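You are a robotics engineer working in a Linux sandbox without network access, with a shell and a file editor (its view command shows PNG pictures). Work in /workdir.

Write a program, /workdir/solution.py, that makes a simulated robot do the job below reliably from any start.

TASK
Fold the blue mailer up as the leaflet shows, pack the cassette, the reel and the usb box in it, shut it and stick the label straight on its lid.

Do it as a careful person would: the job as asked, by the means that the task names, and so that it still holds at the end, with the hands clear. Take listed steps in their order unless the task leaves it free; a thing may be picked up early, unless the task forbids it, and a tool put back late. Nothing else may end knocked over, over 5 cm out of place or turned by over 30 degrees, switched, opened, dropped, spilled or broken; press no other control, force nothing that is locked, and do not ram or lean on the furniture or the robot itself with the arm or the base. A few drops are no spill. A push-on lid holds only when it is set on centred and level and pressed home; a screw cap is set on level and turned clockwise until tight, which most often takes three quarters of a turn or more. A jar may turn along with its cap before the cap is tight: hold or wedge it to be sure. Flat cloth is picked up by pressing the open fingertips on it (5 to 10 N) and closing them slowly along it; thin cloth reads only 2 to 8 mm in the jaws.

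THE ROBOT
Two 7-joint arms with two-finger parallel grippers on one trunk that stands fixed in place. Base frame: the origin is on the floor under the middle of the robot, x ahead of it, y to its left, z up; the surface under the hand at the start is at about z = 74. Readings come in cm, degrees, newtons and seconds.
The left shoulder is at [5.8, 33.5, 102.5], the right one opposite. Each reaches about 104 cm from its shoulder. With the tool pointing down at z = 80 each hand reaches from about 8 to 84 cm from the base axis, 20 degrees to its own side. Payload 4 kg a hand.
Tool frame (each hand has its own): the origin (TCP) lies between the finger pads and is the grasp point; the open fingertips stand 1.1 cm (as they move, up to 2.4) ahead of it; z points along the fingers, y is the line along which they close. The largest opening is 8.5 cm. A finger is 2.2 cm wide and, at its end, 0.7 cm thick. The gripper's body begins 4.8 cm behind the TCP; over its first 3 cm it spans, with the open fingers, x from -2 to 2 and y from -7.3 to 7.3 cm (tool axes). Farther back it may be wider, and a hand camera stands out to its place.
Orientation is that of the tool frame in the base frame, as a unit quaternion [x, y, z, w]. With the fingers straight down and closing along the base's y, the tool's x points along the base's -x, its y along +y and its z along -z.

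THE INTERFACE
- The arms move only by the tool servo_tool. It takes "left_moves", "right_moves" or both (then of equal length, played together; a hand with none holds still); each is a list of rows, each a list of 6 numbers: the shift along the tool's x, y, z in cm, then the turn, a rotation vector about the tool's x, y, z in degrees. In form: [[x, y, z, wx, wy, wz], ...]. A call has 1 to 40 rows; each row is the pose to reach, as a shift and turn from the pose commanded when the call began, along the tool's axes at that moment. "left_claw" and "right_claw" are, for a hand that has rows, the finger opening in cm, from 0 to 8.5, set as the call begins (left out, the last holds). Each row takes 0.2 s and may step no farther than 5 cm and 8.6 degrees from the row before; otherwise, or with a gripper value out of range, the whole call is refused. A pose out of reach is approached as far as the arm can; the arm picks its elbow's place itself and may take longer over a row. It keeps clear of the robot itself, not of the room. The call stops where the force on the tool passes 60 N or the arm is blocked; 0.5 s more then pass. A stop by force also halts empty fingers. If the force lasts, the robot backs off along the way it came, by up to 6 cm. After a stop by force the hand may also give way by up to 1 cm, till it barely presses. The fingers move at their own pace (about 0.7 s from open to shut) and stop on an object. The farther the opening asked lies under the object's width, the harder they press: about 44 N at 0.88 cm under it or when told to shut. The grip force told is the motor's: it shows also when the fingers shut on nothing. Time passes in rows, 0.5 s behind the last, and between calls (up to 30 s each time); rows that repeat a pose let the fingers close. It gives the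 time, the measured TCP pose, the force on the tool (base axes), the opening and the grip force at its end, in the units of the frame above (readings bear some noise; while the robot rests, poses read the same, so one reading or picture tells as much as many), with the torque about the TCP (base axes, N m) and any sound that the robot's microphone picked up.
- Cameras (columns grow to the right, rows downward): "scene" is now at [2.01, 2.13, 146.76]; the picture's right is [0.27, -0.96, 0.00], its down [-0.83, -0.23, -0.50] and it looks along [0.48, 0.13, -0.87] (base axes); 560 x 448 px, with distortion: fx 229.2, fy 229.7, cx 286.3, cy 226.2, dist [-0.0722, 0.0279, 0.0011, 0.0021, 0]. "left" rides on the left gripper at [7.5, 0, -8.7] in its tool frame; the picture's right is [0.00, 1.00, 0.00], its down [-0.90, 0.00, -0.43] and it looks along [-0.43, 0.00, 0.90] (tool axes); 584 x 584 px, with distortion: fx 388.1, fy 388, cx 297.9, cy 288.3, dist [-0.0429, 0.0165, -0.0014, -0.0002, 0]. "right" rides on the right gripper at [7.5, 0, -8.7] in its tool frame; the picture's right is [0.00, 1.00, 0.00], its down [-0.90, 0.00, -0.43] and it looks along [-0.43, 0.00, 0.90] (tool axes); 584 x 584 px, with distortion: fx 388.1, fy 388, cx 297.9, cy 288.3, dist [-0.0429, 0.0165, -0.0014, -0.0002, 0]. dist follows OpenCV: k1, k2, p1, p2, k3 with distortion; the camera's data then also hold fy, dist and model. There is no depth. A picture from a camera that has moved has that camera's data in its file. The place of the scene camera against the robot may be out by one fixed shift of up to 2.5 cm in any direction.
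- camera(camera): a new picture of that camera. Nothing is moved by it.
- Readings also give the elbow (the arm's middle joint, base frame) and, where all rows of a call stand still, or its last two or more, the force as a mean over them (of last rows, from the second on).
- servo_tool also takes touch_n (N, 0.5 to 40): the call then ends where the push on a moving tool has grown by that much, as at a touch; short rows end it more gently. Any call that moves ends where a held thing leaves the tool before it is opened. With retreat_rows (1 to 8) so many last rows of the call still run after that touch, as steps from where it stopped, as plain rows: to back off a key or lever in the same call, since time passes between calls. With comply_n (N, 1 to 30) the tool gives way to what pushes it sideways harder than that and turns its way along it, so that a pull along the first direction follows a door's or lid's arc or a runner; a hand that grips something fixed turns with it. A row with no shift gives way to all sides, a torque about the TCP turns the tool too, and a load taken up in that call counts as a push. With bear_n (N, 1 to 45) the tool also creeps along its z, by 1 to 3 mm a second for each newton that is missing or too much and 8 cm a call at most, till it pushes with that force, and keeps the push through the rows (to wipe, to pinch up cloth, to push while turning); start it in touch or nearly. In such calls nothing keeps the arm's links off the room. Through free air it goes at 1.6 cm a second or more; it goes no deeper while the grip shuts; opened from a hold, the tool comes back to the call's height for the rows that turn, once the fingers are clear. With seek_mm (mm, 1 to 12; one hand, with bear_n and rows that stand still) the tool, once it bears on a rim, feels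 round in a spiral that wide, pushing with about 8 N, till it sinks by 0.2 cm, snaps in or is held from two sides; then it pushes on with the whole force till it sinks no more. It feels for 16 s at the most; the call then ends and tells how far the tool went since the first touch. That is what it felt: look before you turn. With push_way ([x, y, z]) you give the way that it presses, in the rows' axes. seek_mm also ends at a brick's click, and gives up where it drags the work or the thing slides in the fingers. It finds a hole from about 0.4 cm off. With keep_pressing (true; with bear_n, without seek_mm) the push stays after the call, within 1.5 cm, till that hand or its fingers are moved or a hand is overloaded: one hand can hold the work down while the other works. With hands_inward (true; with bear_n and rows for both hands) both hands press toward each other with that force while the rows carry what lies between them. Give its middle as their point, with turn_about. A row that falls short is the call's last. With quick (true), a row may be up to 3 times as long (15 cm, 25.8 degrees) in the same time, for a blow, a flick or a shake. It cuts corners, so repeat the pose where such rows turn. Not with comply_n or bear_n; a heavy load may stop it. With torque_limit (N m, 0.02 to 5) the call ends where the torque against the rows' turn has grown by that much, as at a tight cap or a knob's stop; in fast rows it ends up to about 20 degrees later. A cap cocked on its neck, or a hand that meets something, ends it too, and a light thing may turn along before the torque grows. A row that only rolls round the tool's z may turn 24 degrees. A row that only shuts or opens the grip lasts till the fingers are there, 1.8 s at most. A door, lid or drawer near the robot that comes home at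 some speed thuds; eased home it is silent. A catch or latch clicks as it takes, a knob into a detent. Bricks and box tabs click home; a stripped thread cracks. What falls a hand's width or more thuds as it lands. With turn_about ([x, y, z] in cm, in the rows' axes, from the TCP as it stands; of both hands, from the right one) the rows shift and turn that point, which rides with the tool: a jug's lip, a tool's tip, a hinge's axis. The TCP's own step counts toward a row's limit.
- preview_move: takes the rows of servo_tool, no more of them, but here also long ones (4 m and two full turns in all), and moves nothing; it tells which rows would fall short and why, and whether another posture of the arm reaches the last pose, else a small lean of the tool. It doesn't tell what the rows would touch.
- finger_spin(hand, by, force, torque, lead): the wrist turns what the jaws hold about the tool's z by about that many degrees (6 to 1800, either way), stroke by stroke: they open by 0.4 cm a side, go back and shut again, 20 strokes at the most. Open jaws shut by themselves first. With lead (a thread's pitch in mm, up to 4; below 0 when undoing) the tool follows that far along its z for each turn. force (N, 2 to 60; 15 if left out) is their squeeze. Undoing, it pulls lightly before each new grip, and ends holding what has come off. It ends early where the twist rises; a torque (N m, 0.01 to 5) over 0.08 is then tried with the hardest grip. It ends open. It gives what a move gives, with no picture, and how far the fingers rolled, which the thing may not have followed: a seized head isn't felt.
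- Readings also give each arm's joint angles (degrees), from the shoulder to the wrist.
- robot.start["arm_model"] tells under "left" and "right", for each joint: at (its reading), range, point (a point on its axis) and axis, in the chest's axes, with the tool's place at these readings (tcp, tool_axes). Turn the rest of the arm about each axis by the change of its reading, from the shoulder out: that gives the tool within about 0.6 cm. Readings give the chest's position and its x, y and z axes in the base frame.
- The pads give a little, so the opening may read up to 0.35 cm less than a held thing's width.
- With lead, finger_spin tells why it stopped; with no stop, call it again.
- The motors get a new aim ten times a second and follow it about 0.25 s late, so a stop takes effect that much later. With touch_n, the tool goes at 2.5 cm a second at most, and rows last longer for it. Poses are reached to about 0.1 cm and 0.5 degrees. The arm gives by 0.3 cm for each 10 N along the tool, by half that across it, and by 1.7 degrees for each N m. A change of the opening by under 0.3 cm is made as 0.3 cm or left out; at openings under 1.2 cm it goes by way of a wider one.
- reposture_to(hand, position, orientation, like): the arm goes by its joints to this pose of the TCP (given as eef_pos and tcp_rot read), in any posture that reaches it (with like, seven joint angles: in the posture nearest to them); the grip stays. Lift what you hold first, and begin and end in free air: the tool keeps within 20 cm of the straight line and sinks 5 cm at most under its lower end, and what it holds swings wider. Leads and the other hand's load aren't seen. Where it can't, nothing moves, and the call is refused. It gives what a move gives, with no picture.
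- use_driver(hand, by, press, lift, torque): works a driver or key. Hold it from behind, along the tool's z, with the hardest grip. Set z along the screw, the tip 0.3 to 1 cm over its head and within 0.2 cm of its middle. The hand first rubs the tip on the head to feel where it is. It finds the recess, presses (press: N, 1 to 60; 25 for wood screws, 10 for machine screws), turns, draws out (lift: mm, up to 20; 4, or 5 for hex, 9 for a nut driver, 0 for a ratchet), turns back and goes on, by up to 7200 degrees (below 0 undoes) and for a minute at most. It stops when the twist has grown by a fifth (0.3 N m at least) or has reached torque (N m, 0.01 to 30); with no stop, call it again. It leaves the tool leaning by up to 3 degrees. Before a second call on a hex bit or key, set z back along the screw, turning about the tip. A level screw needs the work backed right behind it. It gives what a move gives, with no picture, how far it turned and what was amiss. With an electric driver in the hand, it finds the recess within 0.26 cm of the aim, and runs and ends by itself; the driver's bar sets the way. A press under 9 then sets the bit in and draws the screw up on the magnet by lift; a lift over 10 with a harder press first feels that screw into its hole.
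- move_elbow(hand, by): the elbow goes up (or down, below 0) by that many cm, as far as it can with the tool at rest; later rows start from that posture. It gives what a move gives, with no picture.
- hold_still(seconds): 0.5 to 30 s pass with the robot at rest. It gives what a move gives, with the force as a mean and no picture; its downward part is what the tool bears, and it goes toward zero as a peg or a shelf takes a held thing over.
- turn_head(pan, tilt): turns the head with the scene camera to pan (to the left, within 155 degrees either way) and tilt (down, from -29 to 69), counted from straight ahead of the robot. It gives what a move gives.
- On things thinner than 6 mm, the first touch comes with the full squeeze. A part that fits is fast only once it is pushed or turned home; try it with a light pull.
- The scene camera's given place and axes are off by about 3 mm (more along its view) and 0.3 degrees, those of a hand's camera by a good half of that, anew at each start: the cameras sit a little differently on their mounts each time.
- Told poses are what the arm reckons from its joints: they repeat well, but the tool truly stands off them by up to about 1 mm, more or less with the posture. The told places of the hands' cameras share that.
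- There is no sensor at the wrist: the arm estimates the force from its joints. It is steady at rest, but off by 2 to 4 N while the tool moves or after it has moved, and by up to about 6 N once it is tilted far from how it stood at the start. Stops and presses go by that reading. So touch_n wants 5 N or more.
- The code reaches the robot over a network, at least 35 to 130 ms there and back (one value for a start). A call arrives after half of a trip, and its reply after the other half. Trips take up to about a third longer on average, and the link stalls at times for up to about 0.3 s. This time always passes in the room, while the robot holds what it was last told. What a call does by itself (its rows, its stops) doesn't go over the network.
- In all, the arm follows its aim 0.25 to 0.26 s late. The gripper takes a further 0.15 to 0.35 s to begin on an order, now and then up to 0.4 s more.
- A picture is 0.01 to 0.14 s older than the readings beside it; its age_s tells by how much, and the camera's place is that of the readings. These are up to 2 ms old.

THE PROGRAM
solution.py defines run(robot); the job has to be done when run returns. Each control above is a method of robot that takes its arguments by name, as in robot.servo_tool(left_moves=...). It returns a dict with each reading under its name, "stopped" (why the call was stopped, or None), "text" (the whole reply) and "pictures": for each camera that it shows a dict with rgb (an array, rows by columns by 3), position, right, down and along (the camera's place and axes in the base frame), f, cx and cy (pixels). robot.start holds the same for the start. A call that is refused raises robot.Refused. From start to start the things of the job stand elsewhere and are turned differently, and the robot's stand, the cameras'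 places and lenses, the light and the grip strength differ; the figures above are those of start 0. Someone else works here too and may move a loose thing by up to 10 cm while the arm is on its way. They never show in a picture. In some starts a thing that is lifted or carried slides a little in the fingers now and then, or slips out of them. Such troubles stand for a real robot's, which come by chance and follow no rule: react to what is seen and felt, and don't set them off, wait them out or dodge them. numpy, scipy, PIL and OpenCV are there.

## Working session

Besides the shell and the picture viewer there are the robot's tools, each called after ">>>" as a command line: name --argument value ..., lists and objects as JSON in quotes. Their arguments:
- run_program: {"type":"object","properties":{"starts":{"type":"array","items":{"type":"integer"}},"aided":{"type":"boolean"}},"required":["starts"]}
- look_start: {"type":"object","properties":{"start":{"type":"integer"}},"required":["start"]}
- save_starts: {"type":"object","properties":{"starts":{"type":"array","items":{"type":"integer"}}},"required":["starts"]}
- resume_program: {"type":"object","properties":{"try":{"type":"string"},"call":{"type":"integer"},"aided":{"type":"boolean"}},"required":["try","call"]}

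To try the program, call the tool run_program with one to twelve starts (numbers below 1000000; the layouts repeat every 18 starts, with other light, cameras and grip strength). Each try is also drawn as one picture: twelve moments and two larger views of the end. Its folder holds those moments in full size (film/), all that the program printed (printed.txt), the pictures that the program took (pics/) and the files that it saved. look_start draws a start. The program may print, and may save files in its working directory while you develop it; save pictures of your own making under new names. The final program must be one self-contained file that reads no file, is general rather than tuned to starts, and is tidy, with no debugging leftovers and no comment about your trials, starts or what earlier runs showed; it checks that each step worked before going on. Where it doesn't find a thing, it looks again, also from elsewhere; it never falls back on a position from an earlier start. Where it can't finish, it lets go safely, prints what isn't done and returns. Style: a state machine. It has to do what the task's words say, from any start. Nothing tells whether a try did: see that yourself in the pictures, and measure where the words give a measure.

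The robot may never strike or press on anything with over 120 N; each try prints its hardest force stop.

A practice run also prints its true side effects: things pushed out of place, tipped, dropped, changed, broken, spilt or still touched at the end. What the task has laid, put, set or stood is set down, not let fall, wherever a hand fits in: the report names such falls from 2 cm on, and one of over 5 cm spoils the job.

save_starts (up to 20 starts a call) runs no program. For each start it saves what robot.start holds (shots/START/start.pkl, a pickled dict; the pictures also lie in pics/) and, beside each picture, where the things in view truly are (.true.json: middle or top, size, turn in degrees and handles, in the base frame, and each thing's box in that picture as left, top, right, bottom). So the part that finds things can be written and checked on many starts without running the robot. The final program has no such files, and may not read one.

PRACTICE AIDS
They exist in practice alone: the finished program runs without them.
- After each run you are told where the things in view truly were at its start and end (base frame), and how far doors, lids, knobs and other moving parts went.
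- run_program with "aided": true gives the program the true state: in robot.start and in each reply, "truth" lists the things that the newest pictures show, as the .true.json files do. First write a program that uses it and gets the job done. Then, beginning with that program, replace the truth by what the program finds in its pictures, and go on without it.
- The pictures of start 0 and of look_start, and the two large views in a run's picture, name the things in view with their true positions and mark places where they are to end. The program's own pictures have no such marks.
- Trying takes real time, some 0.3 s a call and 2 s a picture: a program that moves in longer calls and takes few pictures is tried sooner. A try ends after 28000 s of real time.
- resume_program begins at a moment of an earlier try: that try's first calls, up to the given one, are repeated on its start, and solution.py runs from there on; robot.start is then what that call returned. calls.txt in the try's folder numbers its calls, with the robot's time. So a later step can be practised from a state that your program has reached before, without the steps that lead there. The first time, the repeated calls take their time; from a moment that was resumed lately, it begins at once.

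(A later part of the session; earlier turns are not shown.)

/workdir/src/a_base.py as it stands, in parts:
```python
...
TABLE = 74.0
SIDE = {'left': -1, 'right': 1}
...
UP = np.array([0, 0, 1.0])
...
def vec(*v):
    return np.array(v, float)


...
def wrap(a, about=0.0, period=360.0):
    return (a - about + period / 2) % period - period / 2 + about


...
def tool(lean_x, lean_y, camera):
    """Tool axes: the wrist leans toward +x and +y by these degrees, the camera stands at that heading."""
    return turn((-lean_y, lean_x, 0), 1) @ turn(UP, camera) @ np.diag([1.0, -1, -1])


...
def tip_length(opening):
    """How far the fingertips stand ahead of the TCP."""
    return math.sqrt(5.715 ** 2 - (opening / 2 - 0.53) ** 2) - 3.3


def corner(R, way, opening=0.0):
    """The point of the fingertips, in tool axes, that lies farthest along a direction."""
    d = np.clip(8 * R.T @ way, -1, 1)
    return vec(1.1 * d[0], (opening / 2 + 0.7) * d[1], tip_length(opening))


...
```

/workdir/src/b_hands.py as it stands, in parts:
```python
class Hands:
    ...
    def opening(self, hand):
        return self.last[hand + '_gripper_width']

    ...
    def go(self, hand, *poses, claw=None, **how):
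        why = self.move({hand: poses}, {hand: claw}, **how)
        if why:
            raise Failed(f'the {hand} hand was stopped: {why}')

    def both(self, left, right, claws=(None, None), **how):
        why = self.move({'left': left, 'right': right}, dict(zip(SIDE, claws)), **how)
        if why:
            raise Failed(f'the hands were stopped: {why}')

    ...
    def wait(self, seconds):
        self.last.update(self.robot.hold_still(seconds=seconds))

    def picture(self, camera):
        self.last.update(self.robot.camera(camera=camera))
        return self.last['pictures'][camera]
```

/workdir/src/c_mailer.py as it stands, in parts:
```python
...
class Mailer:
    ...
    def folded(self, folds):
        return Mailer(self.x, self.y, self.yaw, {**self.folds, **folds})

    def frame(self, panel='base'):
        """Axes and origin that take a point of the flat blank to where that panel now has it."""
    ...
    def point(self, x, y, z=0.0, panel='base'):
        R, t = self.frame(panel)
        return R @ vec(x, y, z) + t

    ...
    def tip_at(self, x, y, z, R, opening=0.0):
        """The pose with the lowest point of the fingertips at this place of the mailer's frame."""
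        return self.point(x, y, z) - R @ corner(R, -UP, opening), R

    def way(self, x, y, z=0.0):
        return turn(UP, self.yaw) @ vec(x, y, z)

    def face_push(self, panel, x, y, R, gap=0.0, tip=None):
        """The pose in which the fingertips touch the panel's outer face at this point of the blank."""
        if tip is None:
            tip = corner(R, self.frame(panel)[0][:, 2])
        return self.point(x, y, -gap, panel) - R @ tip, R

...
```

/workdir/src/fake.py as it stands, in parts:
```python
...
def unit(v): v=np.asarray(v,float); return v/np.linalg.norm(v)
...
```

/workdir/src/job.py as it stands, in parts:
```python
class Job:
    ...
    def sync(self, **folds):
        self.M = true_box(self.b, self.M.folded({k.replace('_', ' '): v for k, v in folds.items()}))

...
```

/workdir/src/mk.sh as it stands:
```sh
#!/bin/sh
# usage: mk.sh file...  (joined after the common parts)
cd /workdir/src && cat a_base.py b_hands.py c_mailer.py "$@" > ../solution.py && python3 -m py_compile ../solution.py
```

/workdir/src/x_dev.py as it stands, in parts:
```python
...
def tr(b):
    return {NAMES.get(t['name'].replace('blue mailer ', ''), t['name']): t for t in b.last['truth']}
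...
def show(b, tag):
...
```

>>> resume_program --try "036_start6" --call 112 --aided true

```text
start 6: the program ran to its end; ended at 324 s after 35 calls; force stops 0; side effects: none; picture: runs/037_start6/film.png
truly, at the start (base frame, cm): blue mailer middle [45.4, 0.3, 74.1], turned -85.0 degrees; cassette middle [76.5, -14.7, 74.8], turned -70.0 degrees; blue mailer inside top [45.8, 0.3, 74.3], turned -85.0 degrees; reel middle [45.3, -29.3, 74.8], turned -78.0 degrees; usb box middle [64.8, -19.9, 74.8], turned 152.0 degrees; label middle [50.0, 43.0, 81.5], turned -73.0 degrees; blue mailer left back ear middle [53.0, 12.6, 74.1], turned to 0.0 degrees (shut 90.0, open 0.0); blue mailer left outer wall middle [44.2, 12.9, 74.1], turned to -0.0 degrees (shut 90.0, open 0.0); blue mailer left wall top middle [43.8, 16.4, 74.1], turned to 0.0 degrees (shut 90.0, open 0.0); blue mailer left lid wing middle [61.9, 12.6, 74.1], turned to 0.0 degrees (shut 90.0, open 0.0); blue mailer left inner wall middle [43.5, 19.9, 74.1], turned to 0.0 degrees (shut 90.0, open 0.0); blue mailer back wall middle [54.2, 1.2, 74.1], turned to -0.0 degrees (shut 90.0, open 0.0); blue mailer right inner wall middle [47.2, -19.3, 74.1], turned to 0.0 degrees (shut 90.0, open 0.0); blue mailer lid middle [62.9, 2.0, 74.1], turned to -0.0 degrees (shut 90.0, open 0.0); blue mailer right wall top middle [46.9, -15.8, 74.1], turned to 0.0 degrees (shut 90.0, open 0.0); blue mailer left front ear middle [35.5, 10.9, 74.1], turned to -0.0 degrees (shut 90.0, open 0.0)
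truly, at the end (base frame, cm): blue mailer middle [45.9, 0.8, 74.1], turned -83.0 degrees; cassette middle [76.5, -14.7, 74.8], turned -70.0 degrees; blue mailer inside top [46.3, 0.8, 74.3], turned -83.0 degrees; reel middle [45.3, -29.3, 74.8], turned -78.0 degrees; usb box middle [64.8, -19.9, 74.8], turned 152.0 degrees; label middle [50.0, 43.0, 81.5], turned -73.0 degrees; blue mailer right wall top middle [47.0, -8.2, 80.7], turned to 87.2 degrees (shut 90.0, open 0.0); blue mailer right front ear middle [43.9, -8.6, 77.2], turned to 89.5 degrees (shut 90.0, open 0.0); blue mailer right lid wing middle [53.6, -9.0, 86.1], turned to 1.1 degrees (shut 90.0, open 0.0); blue mailer right inner wall middle [47.0, -7.8, 77.5], turned to 92.2 degrees (shut 90.0, open 0.0); blue mailer right outer wall middle [47.1, -8.5, 77.4], turned to 89.6 degrees (shut 90.0, open 0.0); blue mailer left lid wing middle [51.1, 12.1, 86.1], turned to 0.4 degrees (shut 90.0, open 0.0); blue mailer left wall top middle [44.8, 9.7, 80.6], turned to 93.0 degrees (shut 90.0, open 0.0); blue mailer front wall middle [40.4, 0.1, 77.4], turned to 90.8 degrees (shut 90.0, open 0.0); blue mailer lid middle [52.4, 1.5, 86.1], turned to -10.4 degrees (shut 90.0, open 0.0); blue mailer left front ear middle [41.8, 9.3, 77.2], turned to 89.5 degrees (shut 90.0, open 0.0)
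truly, parts that move: blue mailer left back ear turns from 90 (shut) to 0 (open) degrees: 0 at the start, 0 to 90.1 on the way, 89.5 at the end; blue mailer left outer wall turns from 90 (shut) to 0 (open) degrees: -0 at the start, -0 to 90.4 on the way, 89.6 at the end; blue mailer left wall top turns from 90 (shut) to 0 (open) degrees: 0 at the start, 0 to 94 on the way, 93 at the end; blue mailer left lid wing turns from 90 (shut) to 0 (open) degrees: 0 at the start, 0 to 0.4 on the way, 0.4 at the end; blue mailer left inner wall turns from 90 (shut) to 0 (open) degrees: 0 at the start, 0 to 104.5 on the way, 86.4 at the end; blue mailer back wall turns from 90 (shut) to 0 (open) degrees: -0 at the start, -0 to 90.6 on the way, 90.5 at the end; blue mailer right inner wall turns from 90 (shut) to 0 (open) degrees: 0 at the start, 0 to 129.7 on the way, 92.2 at the end; blue mailer lid turns from 90 (shut) to 0 (open) degrees: -0 at the start, -10.4 to -0 on the way, -10.4 at the end
-82.6 t0 | lF[1,-1,0]L[0,1,1] rF[0,-2,5]L[0,-1,1] 
302 g 110 w 5.2 5.28: back=90 front=91 LT=93 lid=-10 RBE=90 RFE=92 RI=81 RO=90 RT=32 RW=1 | 46.0,-0.0,-82.7 t0 | lF[0,0,0]L[1,0,-1] rF[1,-1,2]L[-1,-2,0] 
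303 g 125 w 4.6 4.56: back=90 front=91 LT=93 lid=-10 RBE=90 RFE=92 RI=96 RO=89 RT=32 RW=1 | 46.0,-0.1,-82.5 t0 | lF[-1,0,0]L[1,0,-1] rF[1,2,3]L[1,-1,1] 
304 g 140 w 3.7 3.81: back=90 front=91 LT=93 lid=-10 RBE=89 RFE=90 RI=112 RO=87 RT=30 RW=1 | 46.1,-0.1,-82.5 t0 | lF[-1,1,-1]L[1,0,-1] rF[0,1,2]L[1,-1,0] 
306 g 155 w 2.7 2.8: back=90 front=91 LT=93 lid=-10 RBE=90 RFE=90 RI=128 RO=90 RT=28 RW=1 | 46.1,-0.2,-82.5 t0 | lF[-1,1,0]L[1,0,-1] rF[-2,2,5]L[-1,-1,1] 
307 g 168 w 1.7 1.89: back=90 front=91 LT=93 lid=-10 RBE=90 RFE=90 RI=130 RO=90 RT=37 RW=1 | 46.1,-0.3,-82.1 t0 | lF[-1,1,0]L[1,0,-1] rF[0,0,5]L[-1,-1,2] 
309 w 1.57: back=90 front=91 LT=93 lid=-10 RBE=90 RFE=90 RI=128 RO=90 RT=43 RW=1 | 46.1,-0.4,-81.7 t0 | lF[-2,1,0]L[1,0,-1] rF[-2,0,1]L[1,0,-2] 
310 down 77.63 1.36: back=90 front=91 LT=93 lid=-10 RBE=90 RFE=90 RI=117 RO=90 RT=58 RW=1 | 46.2,-0.4,-81.7 t0 | lF[-1,1,0]L[0,0,0] rF[0,-2,23]L[0,-2,22] 
312 squeeze 77.61 0.91: back=91 front=91 LT=93 lid=-10 RBE=90 RFE=90 RI=120 RO=90 RT=59 RW=1 | 46.2,-0.1,-82.1 t1 | lF[-1,1,0]L[0,0,0] rF[2,0,22]L[1,-1,21] 
314 relax 77.59 1.6: back=91 front=91 LT=93 lid=-10 RBE=90 RFE=90 RI=112 RO=90 RT=63 RW=1 | 46.2,-0.1,-82.0 t0 | lF[-1,1,0]L[1,0,-1] rF[1,2,8]L[1,1,7] 
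315 home 77.44 1.6: back=91 front=91 LT=93 lid=-10 RBE=90 RFE=90 RI=105 RO=90 RT=71 RW=1 | 46.2,-0.1,-82.0 t0 | lF[-1,1,1]L[0,0,0] rF[1,-1,32]L[0,1,31] 
317 down 77.49 1.6: back=91 front=91 LT=93 lid=-10 RBE=90 RFE=90 RI=106 RO=90 RT=70 RW=1 | 46.2,-0.1,-82.0 t0 | lF[-1,1,0]L[0,0,-1] rF[3,1,19]L[1,2,18] 
319 squeeze 77.51 0.91: back=90 front=91 LT=93 lid=-10 RBE=90 RFE=90 RI=110 RO=90 RT=70 RW=1 | 46.1,0.0,-82.2 t1 | lF[-2,0,0]L[0,0,-1] rF[5,2,20]L[1,1,19] 
320 relax 77.47 1.6: back=90 front=91 LT=93 lid=-10 RBE=90 RFE=90 RI=100 RO=90 RT=79 RW=1 | 46.1,-0.0,-82.5 t0 | lF[-2,1,0]L[0,0,-1] rF[0,0,7]L[0,1,5] 
322 home 77.29 1.6: back=90 front=91 LT=93 lid=-10 RBE=90 RFE=90 RI=92 RO=90 RT=88 RW=1 | 46.1,-0.0,-82.5 t0 | lF[-2,0,0]L[0,0,0] rF[1,1,31]L[-1,3,28] ['heard: click, click']
323 open: back=90 front=91 LT=93 lid=-10 RBE=90 RFE=90 RI=92 RO=90 RT=87 RW=1 | 46.0,-0.2,-82.4 t0 | lF[-2,0,0]L[1,0,-1] rF[-1,0,0]L[0,0,0] 
324 up: front=91 LFE=90 LT=93 lid=-10 RBE=90 RFE=90 RI=92 RO=90 RT=87 RW=1 | 44.9,-0.5,-80.8 t0 | lF[-1,2,0]L[1,0,-1] rF[0,3,3]L[-1,0,1]
```

```bash
cd /workdir/runs; grep -v '^left\|^right\|^chest\|^head\|^time' 037_start6/printed.txt | cut -c1-200 | head -22; tail -3 037_start6/calls.txt
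```

```text
269 swapped: back=91 front=91 LBE=90 LFE=90 LI=86 LO=90 LT=93 lid=-10 RBE=86 RFE=92 | 46.0,0.5,-83.0 t0 | lF[-1,0,20]L[1,0,18] rF[2,0,1]L[-1,0,2] 
275 pry: back=91 front=91 LBE=90 LFE=90 LI=86 LO=90 LT=93 RFE=92 RT=1 | 45.9,0.6,-83.2 t0 | lF[-2,0,20]L[0,2,19] rF[1,-9,5]L[0,-10,3] 
278 lifted: back=91 front=91 LBE=90 LFE=90 LI=86 LO=90 LT=93 RFE=92 RI=39 RT=17 | 45.9,0.8,-83.2 t0 | lF[-2,2,20]L[-1,4,20] rF[2,-6,2]L[-2,-4,2] 
279 free: back=91 front=91 LBE=90 LFE=90 LI=86 LO=90 LT=93 lid=-10 RBE=86 RFE=92 RI=16 | 45.9,0.8,-83.3 t0 | lF[-2,2,20]L[-1,4,20] rF[2,0,0]L[-1,-1,0] 
283 under: back=91 front=91 LBE=90 LFE=90 LI=86 LO=90 LT=93 RFE=92 RI=17 RO=1 RT=4 | 45.9,0.8,-83.2 t0 | lF[-2,2,20]L[-1,4,20] rF[0,-3,1]L[-2,0,0] 
285 up 32: back=91 front=91 LBE=90 LFE=90 LI=86 LO=90 LT=93 RI=30 RO=30 RT=12 RW=1 | 45.9,0.8,-83.2 t0 | lF[-2,2,20]L[-1,4,20] rF[0,0,-1]L[-2,-2,2] 
287 up 72: back=91 front=91 LBE=90 LFE=90 LI=86 LO=90 LT=93 RI=28 RO=73 RT=11 RW=1 | 45.9,0.8,-83.3 t0 | lF[-2,2,20]L[-1,4,20] rF[0,-2,3]L[-2,-2,3] 
290 free: back=91 front=91 LBE=90 LFE=90 LI=86 LO=90 LT=93 lid=-10 RFE=92 RI=17 RT=4 | 45.9,1.1,-83.3 t0 | lF[-2,2,20]L[-1,4,20] rF[-1,0,3]L[0,1,1] 
293 push 60: back=91 front=91 LBE=90 LFE=90 LI=86 LO=90 LT=93 RI=21 RO=67 RT=7 RW=1 | 45.9,0.8,-83.2 t0 | lF[-2,2,20]L[-1,4,20] rF[2,-1,4]L[-1,-1,2] 
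294 push 87: back=91 front=91 LFE=90 LI=86 LO=90 RBE=90 RFE=92 RI=35 RO=90 RT=16 RW=1 | 45.9,0.7,-83.2 t0 | lF[-2,2,20]L[-1,4,20] rF[2,0,2]L[0,-1,1] 
295 g 65 w 6.9 6.88: back=91 front=91 LFE=90 LI=86 LO=90 RBE=90 RFE=92 RI=42 RO=90 RT=23 RW=1 | 45.9,0.7,-83.2 t0 | lF[-2,3,20]L[-1,4,20] rF[0,-2,3]L[-1,-2,2] 
297 g 80 w 6.4 6.32: back=91 front=91 LFE=90 LI=86 LO=90 RBE=90 RFE=92 RI=52 RO=90 RT=30 RW=1 | 45.9,0.7,-83.2 t0 | lF[-2,3,20]L[-1,4,20] rF[-2,-1,5]L[0,-1,2] 
298 g 95 w 5.9 5.95: back=91 front=91 LFE=90 LI=86 LO=90 RBE=90 RFE=92 RI=64 RO=90 RT=32 RW=1 | 45.9,0.7,-83.2 t0 | lF[-2,3,20]L[-1,4,20] rF[0,-2,5]L[0,-2,2] 
300 holder off: back=91 front=91 LT=93 lid=-10 RBE=90 RFE=92 RI=65 RO=90 RT=31 RW=1 | 46.0,-0.1,-82.6 t0 | lF[1,-1,0]L[0,1,1] rF[0,-2,5]L[0,-1,1] 
302 g 110 w 5.2 5.28: back=90 front=91 LT=93 lid=-10 RBE=90 RFE=92 RI=81 RO=90 RT=32 RW=1 | 46.0,-0.0,-82.7 t0 | lF[0,0,0]L[1,0,-1] rF[1,-1,2]L[-1,-2,0] 
303 g 125 w 4.6 4.56: back=90 front=91 LT=93 lid=-10 RBE=90 RFE=92 RI=96 RO=89 RT=32 RW=1 | 46.0,-0.1,-82.5 t0 | lF[-1,0,0]L[1,0,-1] rF[1,2,3]L[1,-1,1] 
304 g 140 w 3.7 3.81: back=90 front=91 LT=93 lid=-10 RBE=89 RFE=90 RI=112 RO=87 RT=30 RW=1 | 46.1,-0.1,-82.5 t0 | lF[-1,1,-1]L[1,0,-1] rF[0,1,2]L[1,-1,0] 
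306 g 155 w 2.7 2.8: back=90 front=91 LT=93 lid=-10 RBE=90 RFE=90 RI=128 RO=90 RT=28 RW=1 | 46.1,-0.2,-82.5 t0 | lF[-1,1,0]L[1,0,-1] rF[-2,2,5]L[-1,-1,1] 
307 g 168 w 1.7 1.89: back=90 front=91 LT=93 lid=-10 RBE=90 RFE=90 RI=130 RO=90 RT=37 RW=1 | 46.1,-0.3,-82.1 t0 | lF[-1,1,0]L[1,0,-1] rF[0,0,5]L[-1,-1,2] 
309 w 1.57: back=90 front=91 LT=93 lid=-10 RBE=90 RFE=90 RI=128 RO=90 RT=43 RW=1 | 46.1,-0.4,-81.7 t0 | lF[-2,1,0]L[1,0,-1] rF[-2,0,1]L[1,0,-2] 
310 down 77.63 1.36: back=90 front=91 LT=93 lid=-10 RBE=90 RFE=90 RI=117 RO=90 RT=58 RW=1 | 46.2,-0.4,-81.7 t0 | lF[-1,1,0]L[0,0,0] rF[0,-2,23]L[0,-2,22] 
312 squeeze 77.61 0.91: back=91 front=91 LT=93 lid=-10 RBE=90 RFE=90 RI=120 RO=90 RT=59 RW=1 | 46.2,-0.1,-82.1 t1 | lF[-1,1,0]L[0,0,0] rF[2,0,22]L[1,-1,21] 
145 321.9 s servo_tool
146 323.2 s servo_tool
147 324.4 s servo_tool
```

View /workdir/runs/037_start6/film.png

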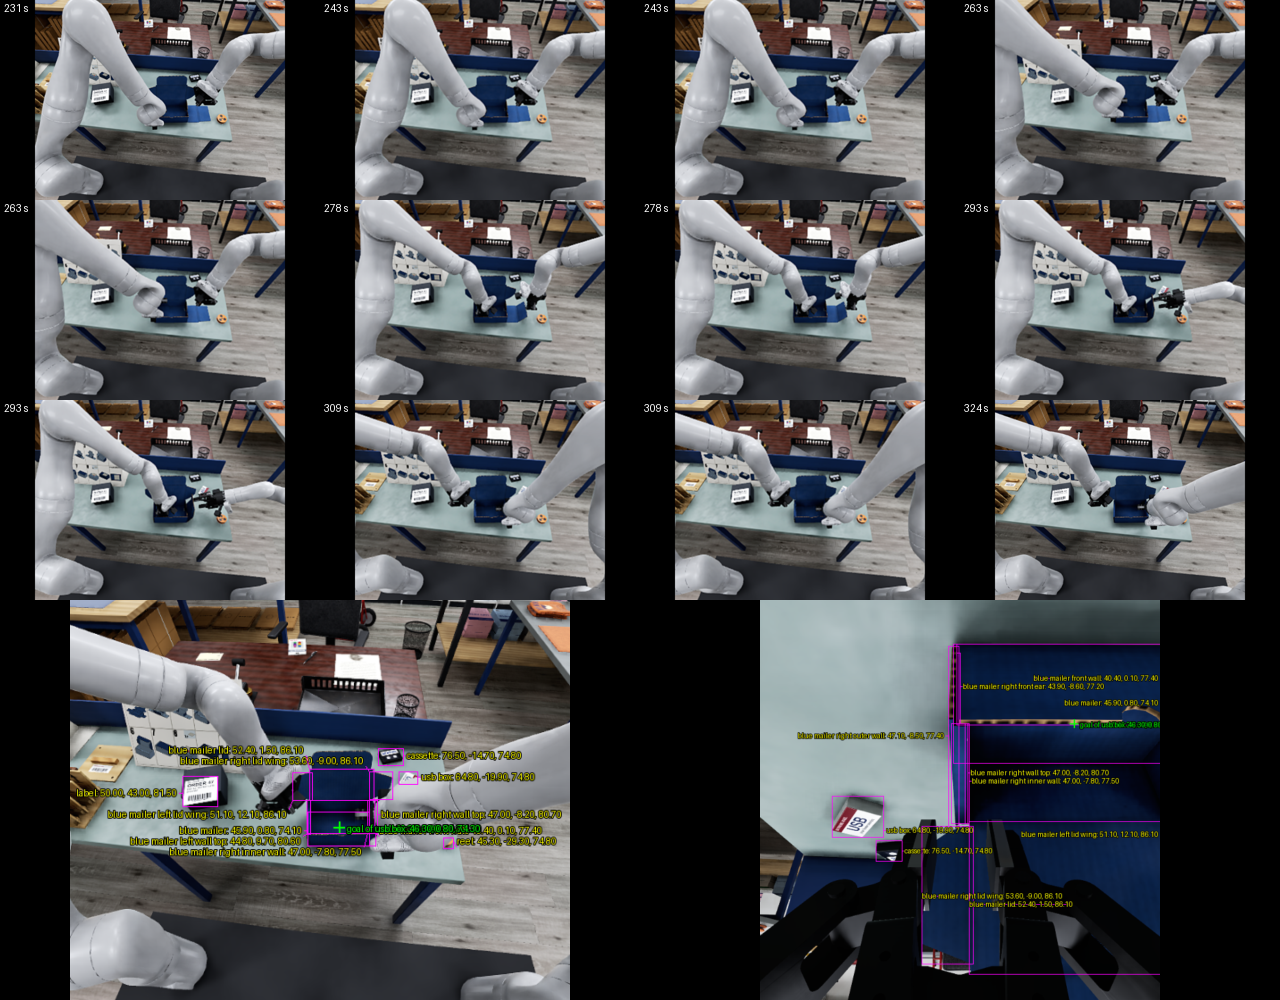

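```bash
cd /workdir/runs; for r in 030 031 032 033; do echo == $r; grep ' g [0-9]\|push' ${r}_start6/printed.txt | cut -c1-150 | tail -10; done
```

```text
== 030
176 push 60: back=79 front=80 LBE=90 LFE=89 lid=-21 RBE=87 RFE=71 | 45.6,0.4,-86.0 t0 | lF[-3,5,0]L[5,-2,2] rF[2,-3,21]L[1,-2,19] 
177 push 87: back=79 front=80 LBE=90 LFE=89 lid=-21 RBE=87 RFE=71 | 45.6,0.4,-86.0 t0 | lF[0,4,2]L[2,-2,1] rF[2,-4,21]L[1,-2,19] 
178 g 65 w 6.9 6.88: back=79 front=80 LBE=90 LFE=89 lid=-21 RBE=87 RFE=71 | 45.6,0.4,-86.0 t0 | lF[0,4,0]L[3,-1,2] rF[3,-4,22]L[1,-2,19] 
180 g 80 w 6.4 6.4: back=79 front=80 LBE=90 LFE=89 lid=-21 RBE=87 RFE=71 | 45.6,0.4,-86.0 t0 | lF[-1,3,0]L[4,-1,1] rF[3,-3,22]L[1,-2,19] 
181 g 95 w 5.9 5.89: back=79 front=80 LBE=90 LFE=89 lid=-21 RBE=87 RFE=71 | 45.6,0.4,-86.0 t0 | lF[1,4,0]L[1,0,1] rF[3,-4,22]L[1,-2,19] 
185 g 110 w 5.3 5.28: back=79 front=80 LBE=90 LFE=89 lid=-21 RBE=87 RFE=71 | 45.6,0.4,-86.0 t0 | lF[0,0,0]L[2,-1,1] rF[0,0,0]L[0,1,0] 
186 g 125 w 4.7 4.67: back=79 front=80 LBE=90 LFE=89 lid=-21 RBE=87 RFE=71 | 45.6,0.4,-86.0 t0 | lF[0,0,1]L[3,0,0] rF[0,0,-1]L[0,1,0] 
187 g 140 w 3.9 3.87: back=79 front=80 LBE=90 LFE=89 lid=-21 RBE=87 RFE=71 | 45.6,0.4,-86.0 t0 | lF[0,1,1]L[1,0,2] rF[0,0,-1]L[0,1,0] 
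188 g 155 w 2.9 2.88: back=79 front=80 LBE=90 LFE=89 lid=-21 RBE=87 RFE=71 | 45.6,0.4,-86.0 t0 | lF[1,0,0]L[2,0,-1] rF[0,0,0]L[0,1,0] 
190 g 168 w 1.9 2.0: back=79 front=80 LBE=90 LFE=89 lid=-21 RBE=87 RFE=71 | 45.6,0.4,-86.0 t0 | lF[1,-1,0]L[2,0,1] rF[0,-1,-1]L[0,1,0] 
== 031
198 push 60: back=92 front=92 LBE=89 LFE=92 LI=20 LO=65 LT=7 RBE=87 RFE=93 | 46.0,0.6,-82.5 t0 | lF[1,4,1]L[0,2,-2] rF[2,-3,15]L[1,-2,18] 
199 push 87: back=92 front=92 LBE=91 LFE=92 LI=33 LO=90 LT=16 RBE=87 RFE=93 | 46.0,0.6,-82.6 t0 | lF[-1,6,1]L[-1,2,0] rF[2,-3,15]L[1,-2,18] 
200 g 65 w 6.9 6.91: back=92 front=92 LBE=91 LFE=92 LI=40 LO=90 LT=24 RBE=87 RFE=93 | 46.0,0.6,-82.6 t0 | lF[-1,3,3]L[1,1,0] rF[2,-3,15]L[1,-2,18] 
201 g 80 w 6.4 6.43: back=92 front=92 LBE=90 LFE=92 LI=50 LO=90 LT=30 RBE=87 RFE=93 | 46.0,0.6,-82.6 t0 | lF[0,2,3]L[-2,3,0] rF[2,-3,15]L[1,-2,18] 
203 g 95 w 5.9 5.95: back=92 front=92 LBE=90 LFE=92 LI=58 LO=90 LT=36 RBE=87 RFE=93 | 46.0,0.5,-82.6 t0 | lF[0,1,2]L[0,2,0] rF[2,-3,15]L[1,-2,18] 
206 g 110 w 5.3 5.36: back=92 front=92 LBE=90 LFE=92 LI=69 LO=90 LT=41 lid=-9 RFE=93 | 46.0,0.6,-82.5 t0 | lF[0,2,5]L[0,2,-1] rF[0,1,2]L[2,2,0] 
208 g 125 w 4.7 4.67: back=91 front=92 LBE=90 LFE=92 LI=84 LO=90 LT=42 lid=-9 RFE=93 | 46.1,0.6,-82.2 t0 | lF[1,-2,4]L[1,1,-1] rF[0,1,2]L[2,2,0] 
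209 g 140 w 3.9 3.92: back=91 front=91 LBE=89 LFE=92 LI=100 LO=87 LT=41 lid=-9 RFE=93 | 46.0,0.5,-82.4 t0 | lF[2,0,2]L[-1,1,-1] rF[0,1,2]L[2,2,0] 
210 g 155 w 2.9 2.96: back=91 front=91 LBE=90 LFE=90 LI=114 LO=89 LT=40 lid=-9 RFE=93 | 46.0,0.5,-82.7 t0 | lF[0,-2,2]L[0,-1,-1] rF[0,1,2]L[2,2,0] 
212 g 168 w 1.9 1.95: back=91 front=91 LBE=90 LFE=90 LI=126 LO=90 LT=39 lid=-9 RFE=93 | 45.9,0.6,-82.8 t0 | lF[2,-3,2]L[-1,0,-1] rF[-1,1,2]L[2,2,0] 
== 032
== 033
```

```bash
cd /workdir/src
cat >> job.py <<'E'

    # ---- packing
    def pack(self, name, width, x, z, nudge=None):
        b, M = self.b, self.M
        t = tr(b).get(name) or self.items[name]
        c, a = vec(*t['centre'][:2], TABLE), (t['yaw'] if name != 'reel' else 180)
        a = wrap(a, 170, 180)
        to = vec(5.8, -33.5, 0) - c * (1, 1, 0)
        lean = max(0, math.degrees(math.asin((np.linalg.norm(to) - 69) / 31)))
        R = tool(*(lean * unit(to)[:2]), a)
        at = lambda h: (c + h * UP - R @ corner(R, -UP, width) * (0, 0, 1) - R[:, 2] * tip_length(width) * (1, 1, 0), R)
        Rp = M.tool(0, -3)
        side = M.tip_at(23, -2, 12, Rp)
        b.go('right', side, at(12), at(3), claw=min(8.5, width + 1.8)); show(b, 'above ' + name)
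        b.go('right', at(0.15), rest=1)
        b.go('right', at(0.15), claw=width - 0.3, rest=3); show(b, f'grip {b.opening("right")} {b.last["right_grip_force"]}')
        put = lambda h, x=x: (M.point(x, 0.35, h) - Rp[:, 2] * tip_length(width), Rp)
        b.go('right', at(4), at(12), side, put(10), put(z + 1.5)); show(b, f'over {b.opening("right")} {b.last["right_grip_force"]}')
        b.go('right', put(z + 0.2), rest=2, step=0.7); show(b, 'down')
        b.go('right', put(z + 0.2), claw=width + 0.7, rest=2); show(b, 'open')
        if nudge:
            b.go('right', put(3.2))
            b.go('right', put(3.2, 1.2), put(3.2, 1.2), claw=0, rest=3)
            b.go('right', put(1.0, 1.2), put(1.0, nudge), put(1.0, nudge + 1), step=1.5); show(b, 'nudged')
        b.go('right', put(10, 1))
        show(b, 'packed'); self.sync()
        if 'truth' in b.last:
            F, o = self.M.frame()
            for n, t in tr(b).items():
                if n in ('reel', 'usb box', 'cassette'): print('   ', n, np.round((vec(*t['centre']) - o) @ F, 1), round(t['yaw'] - self.M.yaw), t.get('tilt'))

    def grip_wall(self, hand):
        b, M, s = self.b, self.M, SIDE[hand]
        R = M.tool(0, -14)
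        at = lambda z: (M.point(s * 8.98, -2.4, z) - R[:, 2] * tip_length(1), R)
        b.go(hand, (at(10)[0] + M.way(s * 6, -3), R), at(9), claw=3.2)
        b.go(hand, at(3.2), rest=1)
        b.go(hand, at(3.2), claw=0.3, rest=3); show(b, f'wall gripped {b.opening(hand)}')
        self.sync()

    def leave_wall(self, hand):
        b, M, s = self.b, self.M, SIDE[hand]
        p, R = b.aim[hand]
        b.go(hand, (p, R), claw=3, rest=2)
        b.go(hand, (p - 6 * R[:, 2], R), (p - 6 * R[:, 2] + M.way(s * 9, -2, 2), R)); show(b, 'wall left')

    def wing(self, hand, lid):
        b, M, s = self.b, self.M.folded({'lid': lid}), SIDE[hand]
        wing = f'{hand} wing'
        P, o = M.frame('lid')
        out, up, front = s * P[:, 0], P[:, 1], P[:, 2]
        z = unit(-out * math.cos(math.radians(14)) - front * math.sin(math.radians(14))) * math.sin(math.radians(62)) - up * math.cos(math.radians(62))
        x = unit(up - (up @ z) * z)
        R = np.array([x, np.cross(z, x), z]).T
        y = np.sign(R[:, 1] @ front)

        def sweep(a, r, w, gap=0):
            S = M.folded({wing: a})
            n = R.T @ S.frame(wing)[0][:, 2]
            tip = vec(1.1 * np.clip(8 * n[0], -1, 1) * 0, y * (w / 2 + (0.7 if n[1] * y > 0 else 0)), tip_length(w))
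            return S.face_push(wing, s * (8.18 + r), 18.2, R, gap + 1.1 * abs(n[0]), tip=tip)
        w = 5.6
        p, _ = sweep(0, 4.6, w, 2.5)
        b.go(hand, (p + 12 * out + 9 * front + 3 * UP, M.tool(s * 40, 0, 90 + 90 * s)), (p + 6 * out + UP, R), (p, R), claw=w); show(b, 'behind wing')
        b.go(hand, *[sweep(a, 4.6, w) for a in (0, 15, 30, 45)]); show(b, 'wing 45')
        b.go(hand, *[sweep(a, 4.4, w) for a in (60, 75, 90)]); show(b, 'wing 90')
        b.go(hand, *[sweep(a, 4.2, w) for a in (102, 114)]); show(b, 'wing 114')
        b.go(hand, sweep(128, 3.8, 4), claw=4, rest=1); show(b, 'wing 128')
        b.go(hand, sweep(143, 3.4, 2.4), claw=2.4, rest=1); show(b, 'wing 143')
        b.go(hand, sweep(158, 3.2, 1.3), claw=1.3, rest=1); show(b, f'wing 158 {b.opening(hand)}')
        b.wait(6); show(b, 'dwelt')
        b.go(hand, sweep(143, 3.4, 2.4), claw=2.4)
        b.go(hand, sweep(128, 3.8, 4), claw=4)
        p, _ = sweep(90, 4.2, w)
        b.go(hand, sweep(110, 4.2, w), (p, R), (p + 5 * out, R), (p + 12 * out + 9 * front + 3 * UP, M.tool(s * 40, 0, 90 + 90 * s)), claw=w); show(b, 'wing free')
        self.sync(**{wing: 90})
E
cat > e23.py <<'E'

DONE = dict(front=91, back=91, lid=-10, **{f'{h}_{n}': 90 for h in SIDE for n in ('back_ear', 'front_ear', 'outer', 'top', 'inner')})
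def run(robot):
    j = Job(robot); b = j.b
    j.items = {'cassette': dict(centre=[76.5, -14.7, 74.8], yaw=-70), 'reel': dict(centre=[45.3, -29.3, 74.8], yaw=0), 'usb box': dict(centre=[64.8, -19.9, 74.8], yaw=152)}
    if 'truth' not in b.last:
        b.last['truth'] = []; j.sync(**DONE); M = j.M
        b.both([M.tip_at(-14,-3,14,M.tool(-13,-1,-45))], [M.tip_at(9,2,20,M.tool(0,-10)), M.tip_at(9,-2,11,M.tool(0,-33))], (0,2.5)); show(b, 'init')
    j.sync(**DONE); j.M.x, j.M.y, j.M.yaw = 46.0, -0.1, -82.6
    M = j.M
    b.both([M.tip_at(-22, -6, 12, M.tool(-10, -5))], [M.tip_at(20, -4, 12, M.tool(0, -5))], (0, 0))
    if b.last['truth']: b.picture('scene')
    j.sync(); show(b, 'start')
    j.pack('usb box', 4.2, -2.2, 0.3, -1.7)
    j.pack('cassette', 5.2, 1.8, 0.3)
    j.pack('reel', 5.4, 1.6, 1.9)
    b.go('right', j.M.tip_at(20, -4, 12, M.tool(0, -5)))
    j.grip_wall('left')
    j.wing('right', -8)
E
./mk.sh x_dev.py job.py e23.py; cd /tmp; python3 /workdir/src/fake.py 46 0 -82.6 | cut -c1-260
```

```text
16 open: r:left inner/link+ 0.3
36 open: r:right inner/link- 0.3
55 wall gripped 0.3: l:front/link- 0.2[-9.0,-2.4,3.2], l:left inner/link- 0.2[-9.0,-2.4,3.2], l:left outer/link+ 0.2[-9.0,-2.4,3.2], l:left top/link+ 0.3
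66 wing 143: r:right wing/link+ 0.4
67 wing 158 1.3: r:lid/link+ 0.2, r:right wing/link+ 0.2[5.6,5.3,12.8]
77 wing free: r:right wing/link+ 0.4
```

>>> resume_program --try "037_start6" --call 147 --aided true

```text
start 6: the program ran to its end; ended at 406 s after 41 calls; force stops 0; side effects: tm mailer left side is still touched; tm mailer left inner is still touched; picture: runs/038_start6/film.png
truly, at the start (base frame, cm): blue mailer middle [45.4, 0.3, 74.1], turned -85.0 degrees; cassette middle [76.5, -14.7, 74.8], turned -70.0 degrees; blue mailer inside top [45.8, 0.3, 74.3], turned -85.0 degrees; reel middle [45.3, -29.3, 74.8], turned -78.0 degrees; usb box middle [64.8, -19.9, 74.8], turned 152.0 degrees; label middle [50.0, 43.0, 81.5], turned -73.0 degrees; blue mailer left back ear middle [53.0, 12.6, 74.1], turned to 0.0 degrees (shut 90.0, open 0.0); blue mailer left outer wall middle [44.2, 12.9, 74.1], turned to -0.0 degrees (shut 90.0, open 0.0); blue mailer left wall top middle [43.8, 16.4, 74.1], turned to 0.0 degrees (shut 90.0, open 0.0); blue mailer left lid wing middle [61.9, 12.6, 74.1], turned to 0.0 degrees (shut 90.0, open 0.0); blue mailer left inner wall middle [43.5, 19.9, 74.1], turned to 0.0 degrees (shut 90.0, open 0.0); blue mailer back wall middle [54.2, 1.2, 74.1], turned to -0.0 degrees (shut 90.0, open 0.0); blue mailer right inner wall middle [47.2, -19.3, 74.1], turned to 0.0 degrees (shut 90.0, open 0.0); blue mailer lid middle [62.9, 2.0, 74.1], turned to -0.0 degrees (shut 90.0, open 0.0); blue mailer right wall top middle [46.9, -15.8, 74.1], turned to 0.0 degrees (shut 90.0, open 0.0); blue mailer left front ear middle [35.5, 10.9, 74.1], turned to -0.0 degrees (shut 90.0, open 0.0)
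truly, at the end (base frame, cm): blue mailer middle [45.9, 1.0, 74.2], turned -83.0 degrees; cassette middle [46.5, -0.8, 75.1], turned 7.0 degrees; blue mailer inside top [46.3, 1.0, 74.3], turned -83.0 degrees; reel middle [46.4, -0.6, 76.7], turned -71.0 degrees; usb box middle [45.6, 5.6, 75.1], turned -172.0 degrees; label middle [50.0, 43.0, 81.5], turned -73.0 degrees; blue mailer left front ear middle [41.7, 9.5, 77.2], turned to 89.6 degrees (shut 90.0, open 0.0); blue mailer left wall top middle [44.8, 9.9, 80.6], turned to 92.8 degrees (shut 90.0, open 0.0); blue mailer left outer wall middle [44.7, 10.2, 77.4], turned to 90.0 degrees (shut 90.0, open 0.0); blue mailer left inner wall middle [44.8, 9.6, 77.4], turned to 87.7 degrees (shut 90.0, open 0.0); blue mailer left back ear middle [47.8, 10.3, 77.2], turned to 89.6 degrees (shut 90.0, open 0.0); blue mailer front wall middle [40.3, 0.3, 77.4], turned to 90.5 degrees (shut 90.0, open 0.0); blue mailer left lid wing middle [50.9, 12.3, 86.1], turned to 0.4 degrees (shut 90.0, open 0.0); blue mailer back wall middle [51.4, 1.6, 77.4], turned to 90.9 degrees (shut 90.0, open 0.0); blue mailer lid middle [52.2, 1.7, 86.1], turned to -9.3 degrees (shut 90.0, open 0.0); blue mailer right inner wall middle [46.9, -7.6, 77.5], turned to 92.2 degrees (shut 90.0, open 0.0)
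truly, parts that move: blue mailer left back ear turns from 90 (shut) to 0 (open) degrees: 0 at the start, 0 to 89.6 on the way, 89.6 at the end; blue mailer left outer wall turns from 90 (shut) to 0 (open) degrees: -0 at the start, -0 to 90.4 on the way, 90 at the end; blue mailer left wall top turns from 90 (shut) to 0 (open) degrees: 0 at the start, 0 to 93 on the way, 92.8 at the end; blue mailer left lid wing turns from 90 (shut) to 0 (open) degrees: 0 at the start, 0 to 0.4 on the way, 0.4 at the end; blue mailer left inner wall turns from 90 (shut) to 0 (open) degrees: 0 at the start, 0 to 87.7 on the way, 87.7 at the end; blue mailer back wall turns from 90 (shut) to 0 (open) degrees: -0 at the start, -0 to 90.9 on the way, 90.9 at the end; blue mailer right inner wall turns from 90 (shut) to 0 (open) degrees: 0 at the start, 0 to 129.7 on the way, 92.2 at the end; blue mailer lid turns from 90 (shut) to 0 (open) degrees: -0 at the start, -10.4 to -0 on the way, -9.3 at the end
,2,1]L[0,1,1] rF[0,0,-1]L[-1,-1,0] 
    cassette [1.8 0.4 1.1] 90 0
    reel [29.9 -4.2  0.8] 5 0
    usb box [-4.7  0.4  1.1] -89 0
365 above reel: LFE=90 LI=86 LO=90 LT=93 RBE=90 RFE=90 RI=92 RO=90 RT=87 | 45.9,0.9,-83.2 t0 | lF[-1,2,-1]L[0,1,2] rF[0,-1,0]L[0,-1,0] 
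368 grip 5.36 21.5: LFE=90 LI=86 LO=90 LT=93 RBE=90 RFE=90 RI=92 RO=90 RT=87 | 45.9,0.9,-83.2 t0 | lF[-1,2,0]L[-1,1,2] rF[2,-2,3]L[0,-1,0] 
371 over 5.36 20.7: back=90 front=91 LI=86 LT=93 lid=-10 RBE=90 RFE=90 RI=92 RO=90 RT=87 | 46.1,-0.8,-82.3 t0 | lF[-1,2,0]L[-1,1,2] rF[1,-1,1]L[1,0,-1] 
372 down: back=90 front=91 LI=86 LT=93 lid=-10 RBE=90 RFE=90 RI=92 RO=90 RT=87 | 46.1,-0.8,-82.3 t0 | lF[-1,2,0]L[-1,1,2] rF[1,1,5]L[1,0,1] 
374 open: back=90 front=91 LI=86 LT=93 lid=-10 RBE=90 RFE=90 RI=92 RO=90 RT=87 | 46.1,-0.8,-82.3 t0 | lF[-1,2,0]L[-1,1,2] rF[2,0,2]L[1,0,0] 
375 packed: back=90 front=91 LT=93 lid=-10 RBE=90 RI=92 RO=90 RT=87 RW=1 tuck=1 | 46.0,0.1,-82.0 t0 | lF[-1,2,0]L[-1,1,2] rF[0,0,0]L[1,-1,1] 
    cassette [1.8 0.4 1.1] 90 0
    reel [1.7 0.3 2.7] 11 0
    usb box [-4.7  0.4  1.1] -89 0
382 wall gripped 0.96: back=90 front=91 LFE=90 LI=88 LO=90 LT=93 lid=-10 RT=87 RW=1 | 45.8,1.9,-83.8 t0 | lF[-2,-1,1]L[-1,2,1] rF[-1,0,2]L[1,-1,1] 
387 behind wing: back=90 front=91 LFE=90 LI=88 LO=90 LT=93 lid=-10 RBE=90 RW=1 | 45.8,0.9,-83.1 t0 | lF[-1,2,0]L[-1,1,1] rF[1,0,2]L[0,0,0] 
389 wing 45: back=91 front=91 LFE=90 LI=88 LO=90 LT=93 RBE=90 RT=87 RW=32 | 45.6,2.0,-83.5 t1 | lF[-3,3,0]L[-2,1,1] rF[3,-1,2]L[1,-1,0] 
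390 wing 90: front=91 LFE=90 LI=88 LO=90 LT=93 RBE=90 RO=90 RT=87 RW=84 | 45.8,1.0,-83.2 t1 | lF[-1,3,0]L[-1,2,1] rF[2,-3,2]L[0,-1,-1] 
391 wing 114: front=91 LFE=90 LI=88 LO=90 LT=93 lid=-4 RBE=90 RT=87 RW=114 | 44.5,2.0,-85.1 t0 | lF[-1,2,1]L[-1,2,1] rF[1,-4,2]L[0,-1,1] 
392 wing 128: front=91 LFE=90 LI=88 LO=90 LT=93 lid=-10 RBE=90 RT=87 RW=124 tuck=1 | 42.4,1.8,-88.6 t0 | lF[0,1,1]L[-1,1,1] rF[0,-2,3]L[1,0,0] 
393 wing 143: front=91 LFE=90 LI=88 LO=90 LT=93 lid=-5 RBE=90 RT=87 RW=143 tuck=1 | 42.2,2.1,-88.3 t0 | lF[-3,3,2]L[-4,4,1] rF[3,-3,1]L[2,-5,1] 
394 wing 158 1.31: front=91 LFE=90 LI=88 LO=90 LT=93 lid=-2 RBE=90 RT=87 RW=172 tuck=1 | 42.1,2.2,-88.4 t1 | lF[-2,6,2]L[-5,5,2] rF[4,-6,5]L[3,-4,1] 
401 dwelt: front=91 LFE=90 LI=88 LO=90 LT=93 lid=-2 RBE=90 RT=87 RW=172 tuck=1 | 42.1,2.2,-88.6 t0 | lF[-2,5,2]L[-5,5,2] rF[3,-6,5]L[3,-4,1] 
406 wing free: back=91 front=90 LFE=90 LI=88 LO=90 LT=93 lid=-9 RFE=90 RI=92 | 45.7,2.1,-83.5 t0 | lF[1,1,2]L[-1,1,1] rF[0,-1,2]L[1,-1,0]
```

```bash
cd /workdir/runs; grep -v '^left\|^right\|^chest\|^head\|^time' 038_start6/printed.txt | cut -c1-200 | head -26; tail -16 038_start6/calls.txt | tr '\n' ';'; ls 038_start6/film
```

```text
327 start: LFE=90 LI=86 LO=90 LT=93 RFE=90 RI=92 RO=90 RT=87 RW=1 | 45.9,0.8,-83.0 t0 | lF[1,0,2]L[0,2,2] rF[2,0,-1]L[1,-1,0] 
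329 above usb box: LFE=90 LI=86 LO=90 LT=93 RBE=90 RI=92 RO=90 RT=87 RW=1 | 45.9,0.8,-83.0 t0 | lF[0,0,3]L[-1,2,2] rF[0,-2,1]L[2,1,0] 
332 grip 4.13 11.1: LFE=90 LI=86 LO=90 LT=93 RBE=90 RI=92 RO=90 RT=87 RW=1 | 45.9,0.8,-83.0 t0 | lF[0,0,3]L[0,2,2] rF[-1,1,1]L[2,0,-1] 
336 over 4.13 10.9: back=90 front=91 LFE=90 LI=86 LO=90 LT=93 lid=-10 RI=92 RO=90 RT=87 | 45.9,0.7,-83.0 t0 | lF[1,1,1]L[-1,1,2] rF[1,0,-1]L[0,0,-1] 
338 down: back=90 front=91 LFE=90 LI=86 LO=90 LT=93 lid=-10 RBE=90 RI=92 RO=90 | 45.9,0.8,-83.1 t0 | lF[1,1,1]L[-1,1,2] rF[0,1,3]L[0,0,2] 
339 open: back=90 front=91 LFE=90 LI=86 LO=90 LT=93 lid=-10 RBE=90 RI=92 RO=90 | 45.9,0.8,-83.1 t0 | lF[1,1,1]L[-1,1,2] rF[1,0,0]L[0,0,-1] 
343 nudged: back=90 front=91 LFE=90 LI=86 LO=90 LT=93 RBE=90 RFE=90 RI=92 RO=90 | 45.9,1.0,-83.1 t0 | lF[0,1,1]L[-1,1,2] rF[1,-1,0]L[1,0,-1] 
344 packed: back=90 front=91 LT=93 lid=-10 RBE=90 RI=92 RO=90 RT=87 RW=1 tuck=1 | 46.0,0.1,-82.0 t0 | lF[0,1,1]L[-1,1,1] rF[1,0,0]L[1,0,0] 
    cassette [19.2 28.5  0.8] 13 0
    reel [29.9 -4.2  0.8] 5 0
    usb box [-4.5  0.4  1.1] -89 0
349 above cassette: front=91 LFE=90 LI=86 LO=90 LT=93 lid=-10 RW=1 tuck=1 | 41.1,1.7,-97.2 t0 | lF[-1,1,0]L[-1,1,2] rF[1,0,2]L[2,0,0] 
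352 grip 5.31 17.4: front=91 LFE=90 LI=86 LO=90 LT=93 lid=-10 RW=1 tuck=1 | 41.1,1.7,-97.2 t0 | lF[-1,1,1]L[-1,1,2] rF[1,0,1]L[1,0,-1] 
357 over 5.31 17.1: back=90 front=91 LI=86 LO=90 lid=-10 RBE=90 RFE=90 RI=92 RO=90 RT=87 | 45.9,0.8,-83.0 t0 | lF[0,2,1]L[0,1,2] rF[-1,1,1]L[0,0,-1] 
359 down: back=90 front=91 LI=86 LO=90 lid=-10 RBE=90 RFE=90 RI=92 RO=90 RT=87 | 45.9,0.8,-83.0 t0 | lF[0,2,1]L[-1,1,2] rF[-1,-2,8]L[0,-1,6] 
361 open: back=90 front=91 LI=86 LO=90 lid=-10 RBE=90 RFE=90 RI=92 RO=90 RT=87 | 45.9,0.8,-83.0 t0 | lF[0,2,1]L[-1,1,2] rF[-1,0,1]L[0,-1,5] 
362 packed: back=90 front=91 LT=93 lid=-10 RBE=90 RI=92 RO=90 RT=87 RW=1 tuck=1 | 46.0,0.1,-82.0 t0 | lF[0,2,1]L[0,1,1] rF[0,0,-1]L[-1,-1,0] 
    cassette [1.8 0.4 1.1] 90 0
    reel [29.9 -4.2  0.8] 5 0
    usb box [-4.7  0.4  1.1] -89 0
365 above reel: LFE=90 LI=86 LO=90 LT=93 RBE=90 RFE=90 RI=92 RO=90 RT=87 | 45.9,0.9,-83.2 t0 | lF[-1,2,-1]L[0,1,2] rF[0,-1,0]L[0,-1,0] 
368 grip 5.36 21.5: LFE=90 LI=86 LO=90 LT=93 RBE=90 RFE=90 RI=92 RO=90 RT=87 | 45.9,0.9,-83.2 t0 | lF[-1,2,0]L[-1,1,2] rF[2,-2,3]L[0,-1,0] 
371 over 5.36 20.7: back=90 front=91 LI=86 LT=93 lid=-10 RBE=90 RFE=90 RI=92 RO=90 RT=87 | 46.1,-0.8,-82.3 t0 | lF[-1,2,0]L[-1,1,2] rF[1,-1,1]L[1,0,-1] 
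372 down: back=90 front=91 LI=86 LT=93 lid=-10 RBE=90 RFE=90 RI=92 RO=90 RT=87 | 46.1,-0.8,-82.3 t0 | lF[-1,2,0]L[-1,1,2] rF[1,1,5]L[1,0,1] 
374 open: back=90 front=91 LI=86 LT=93 lid=-10 RBE=90 RFE=90 RI=92 RO=90 RT=87 | 46.1,-0.8,-82.3 t0 | lF[-1,2,0]L[-1,1,2] rF[2,0,2]L[1,0,0] 
375 packed: back=90 front=91 LT=93 lid=-10 RBE=90 RI=92 RO=90 RT=87 RW=1 tuck=1 | 46.0,0.1,-82.0 t0 | lF[-1,2,0]L[-1,1,2] rF[0,0,0]L[1,-1,1] 
173 375.2 s servo_tool;174 376.7 s servo_tool;175 378.4 s servo_tool;176 379.6 s servo_tool;177 381.7 s servo_tool;178 387.4 s servo_tool;179 388.7 s servo_tool;180 389.9 s servo_tool;181 390.8 s servo_tool;182 392.3 s servo_tool;183 393.2 s servo_tool;184 394.2 s servo_tool;185 400.8 s hold_still;186 402.1 s servo_tool;187 403.4 s servo_tool;188 405.9 s servo_tool;00_263s.png
01_278s.png
02_293s.png
03_293s.png
04_309s.png
05_327s.png
06_327s.png
07_344s.png
08_365s.png
09_365s.png
10_387s.png
11_406s.png
```

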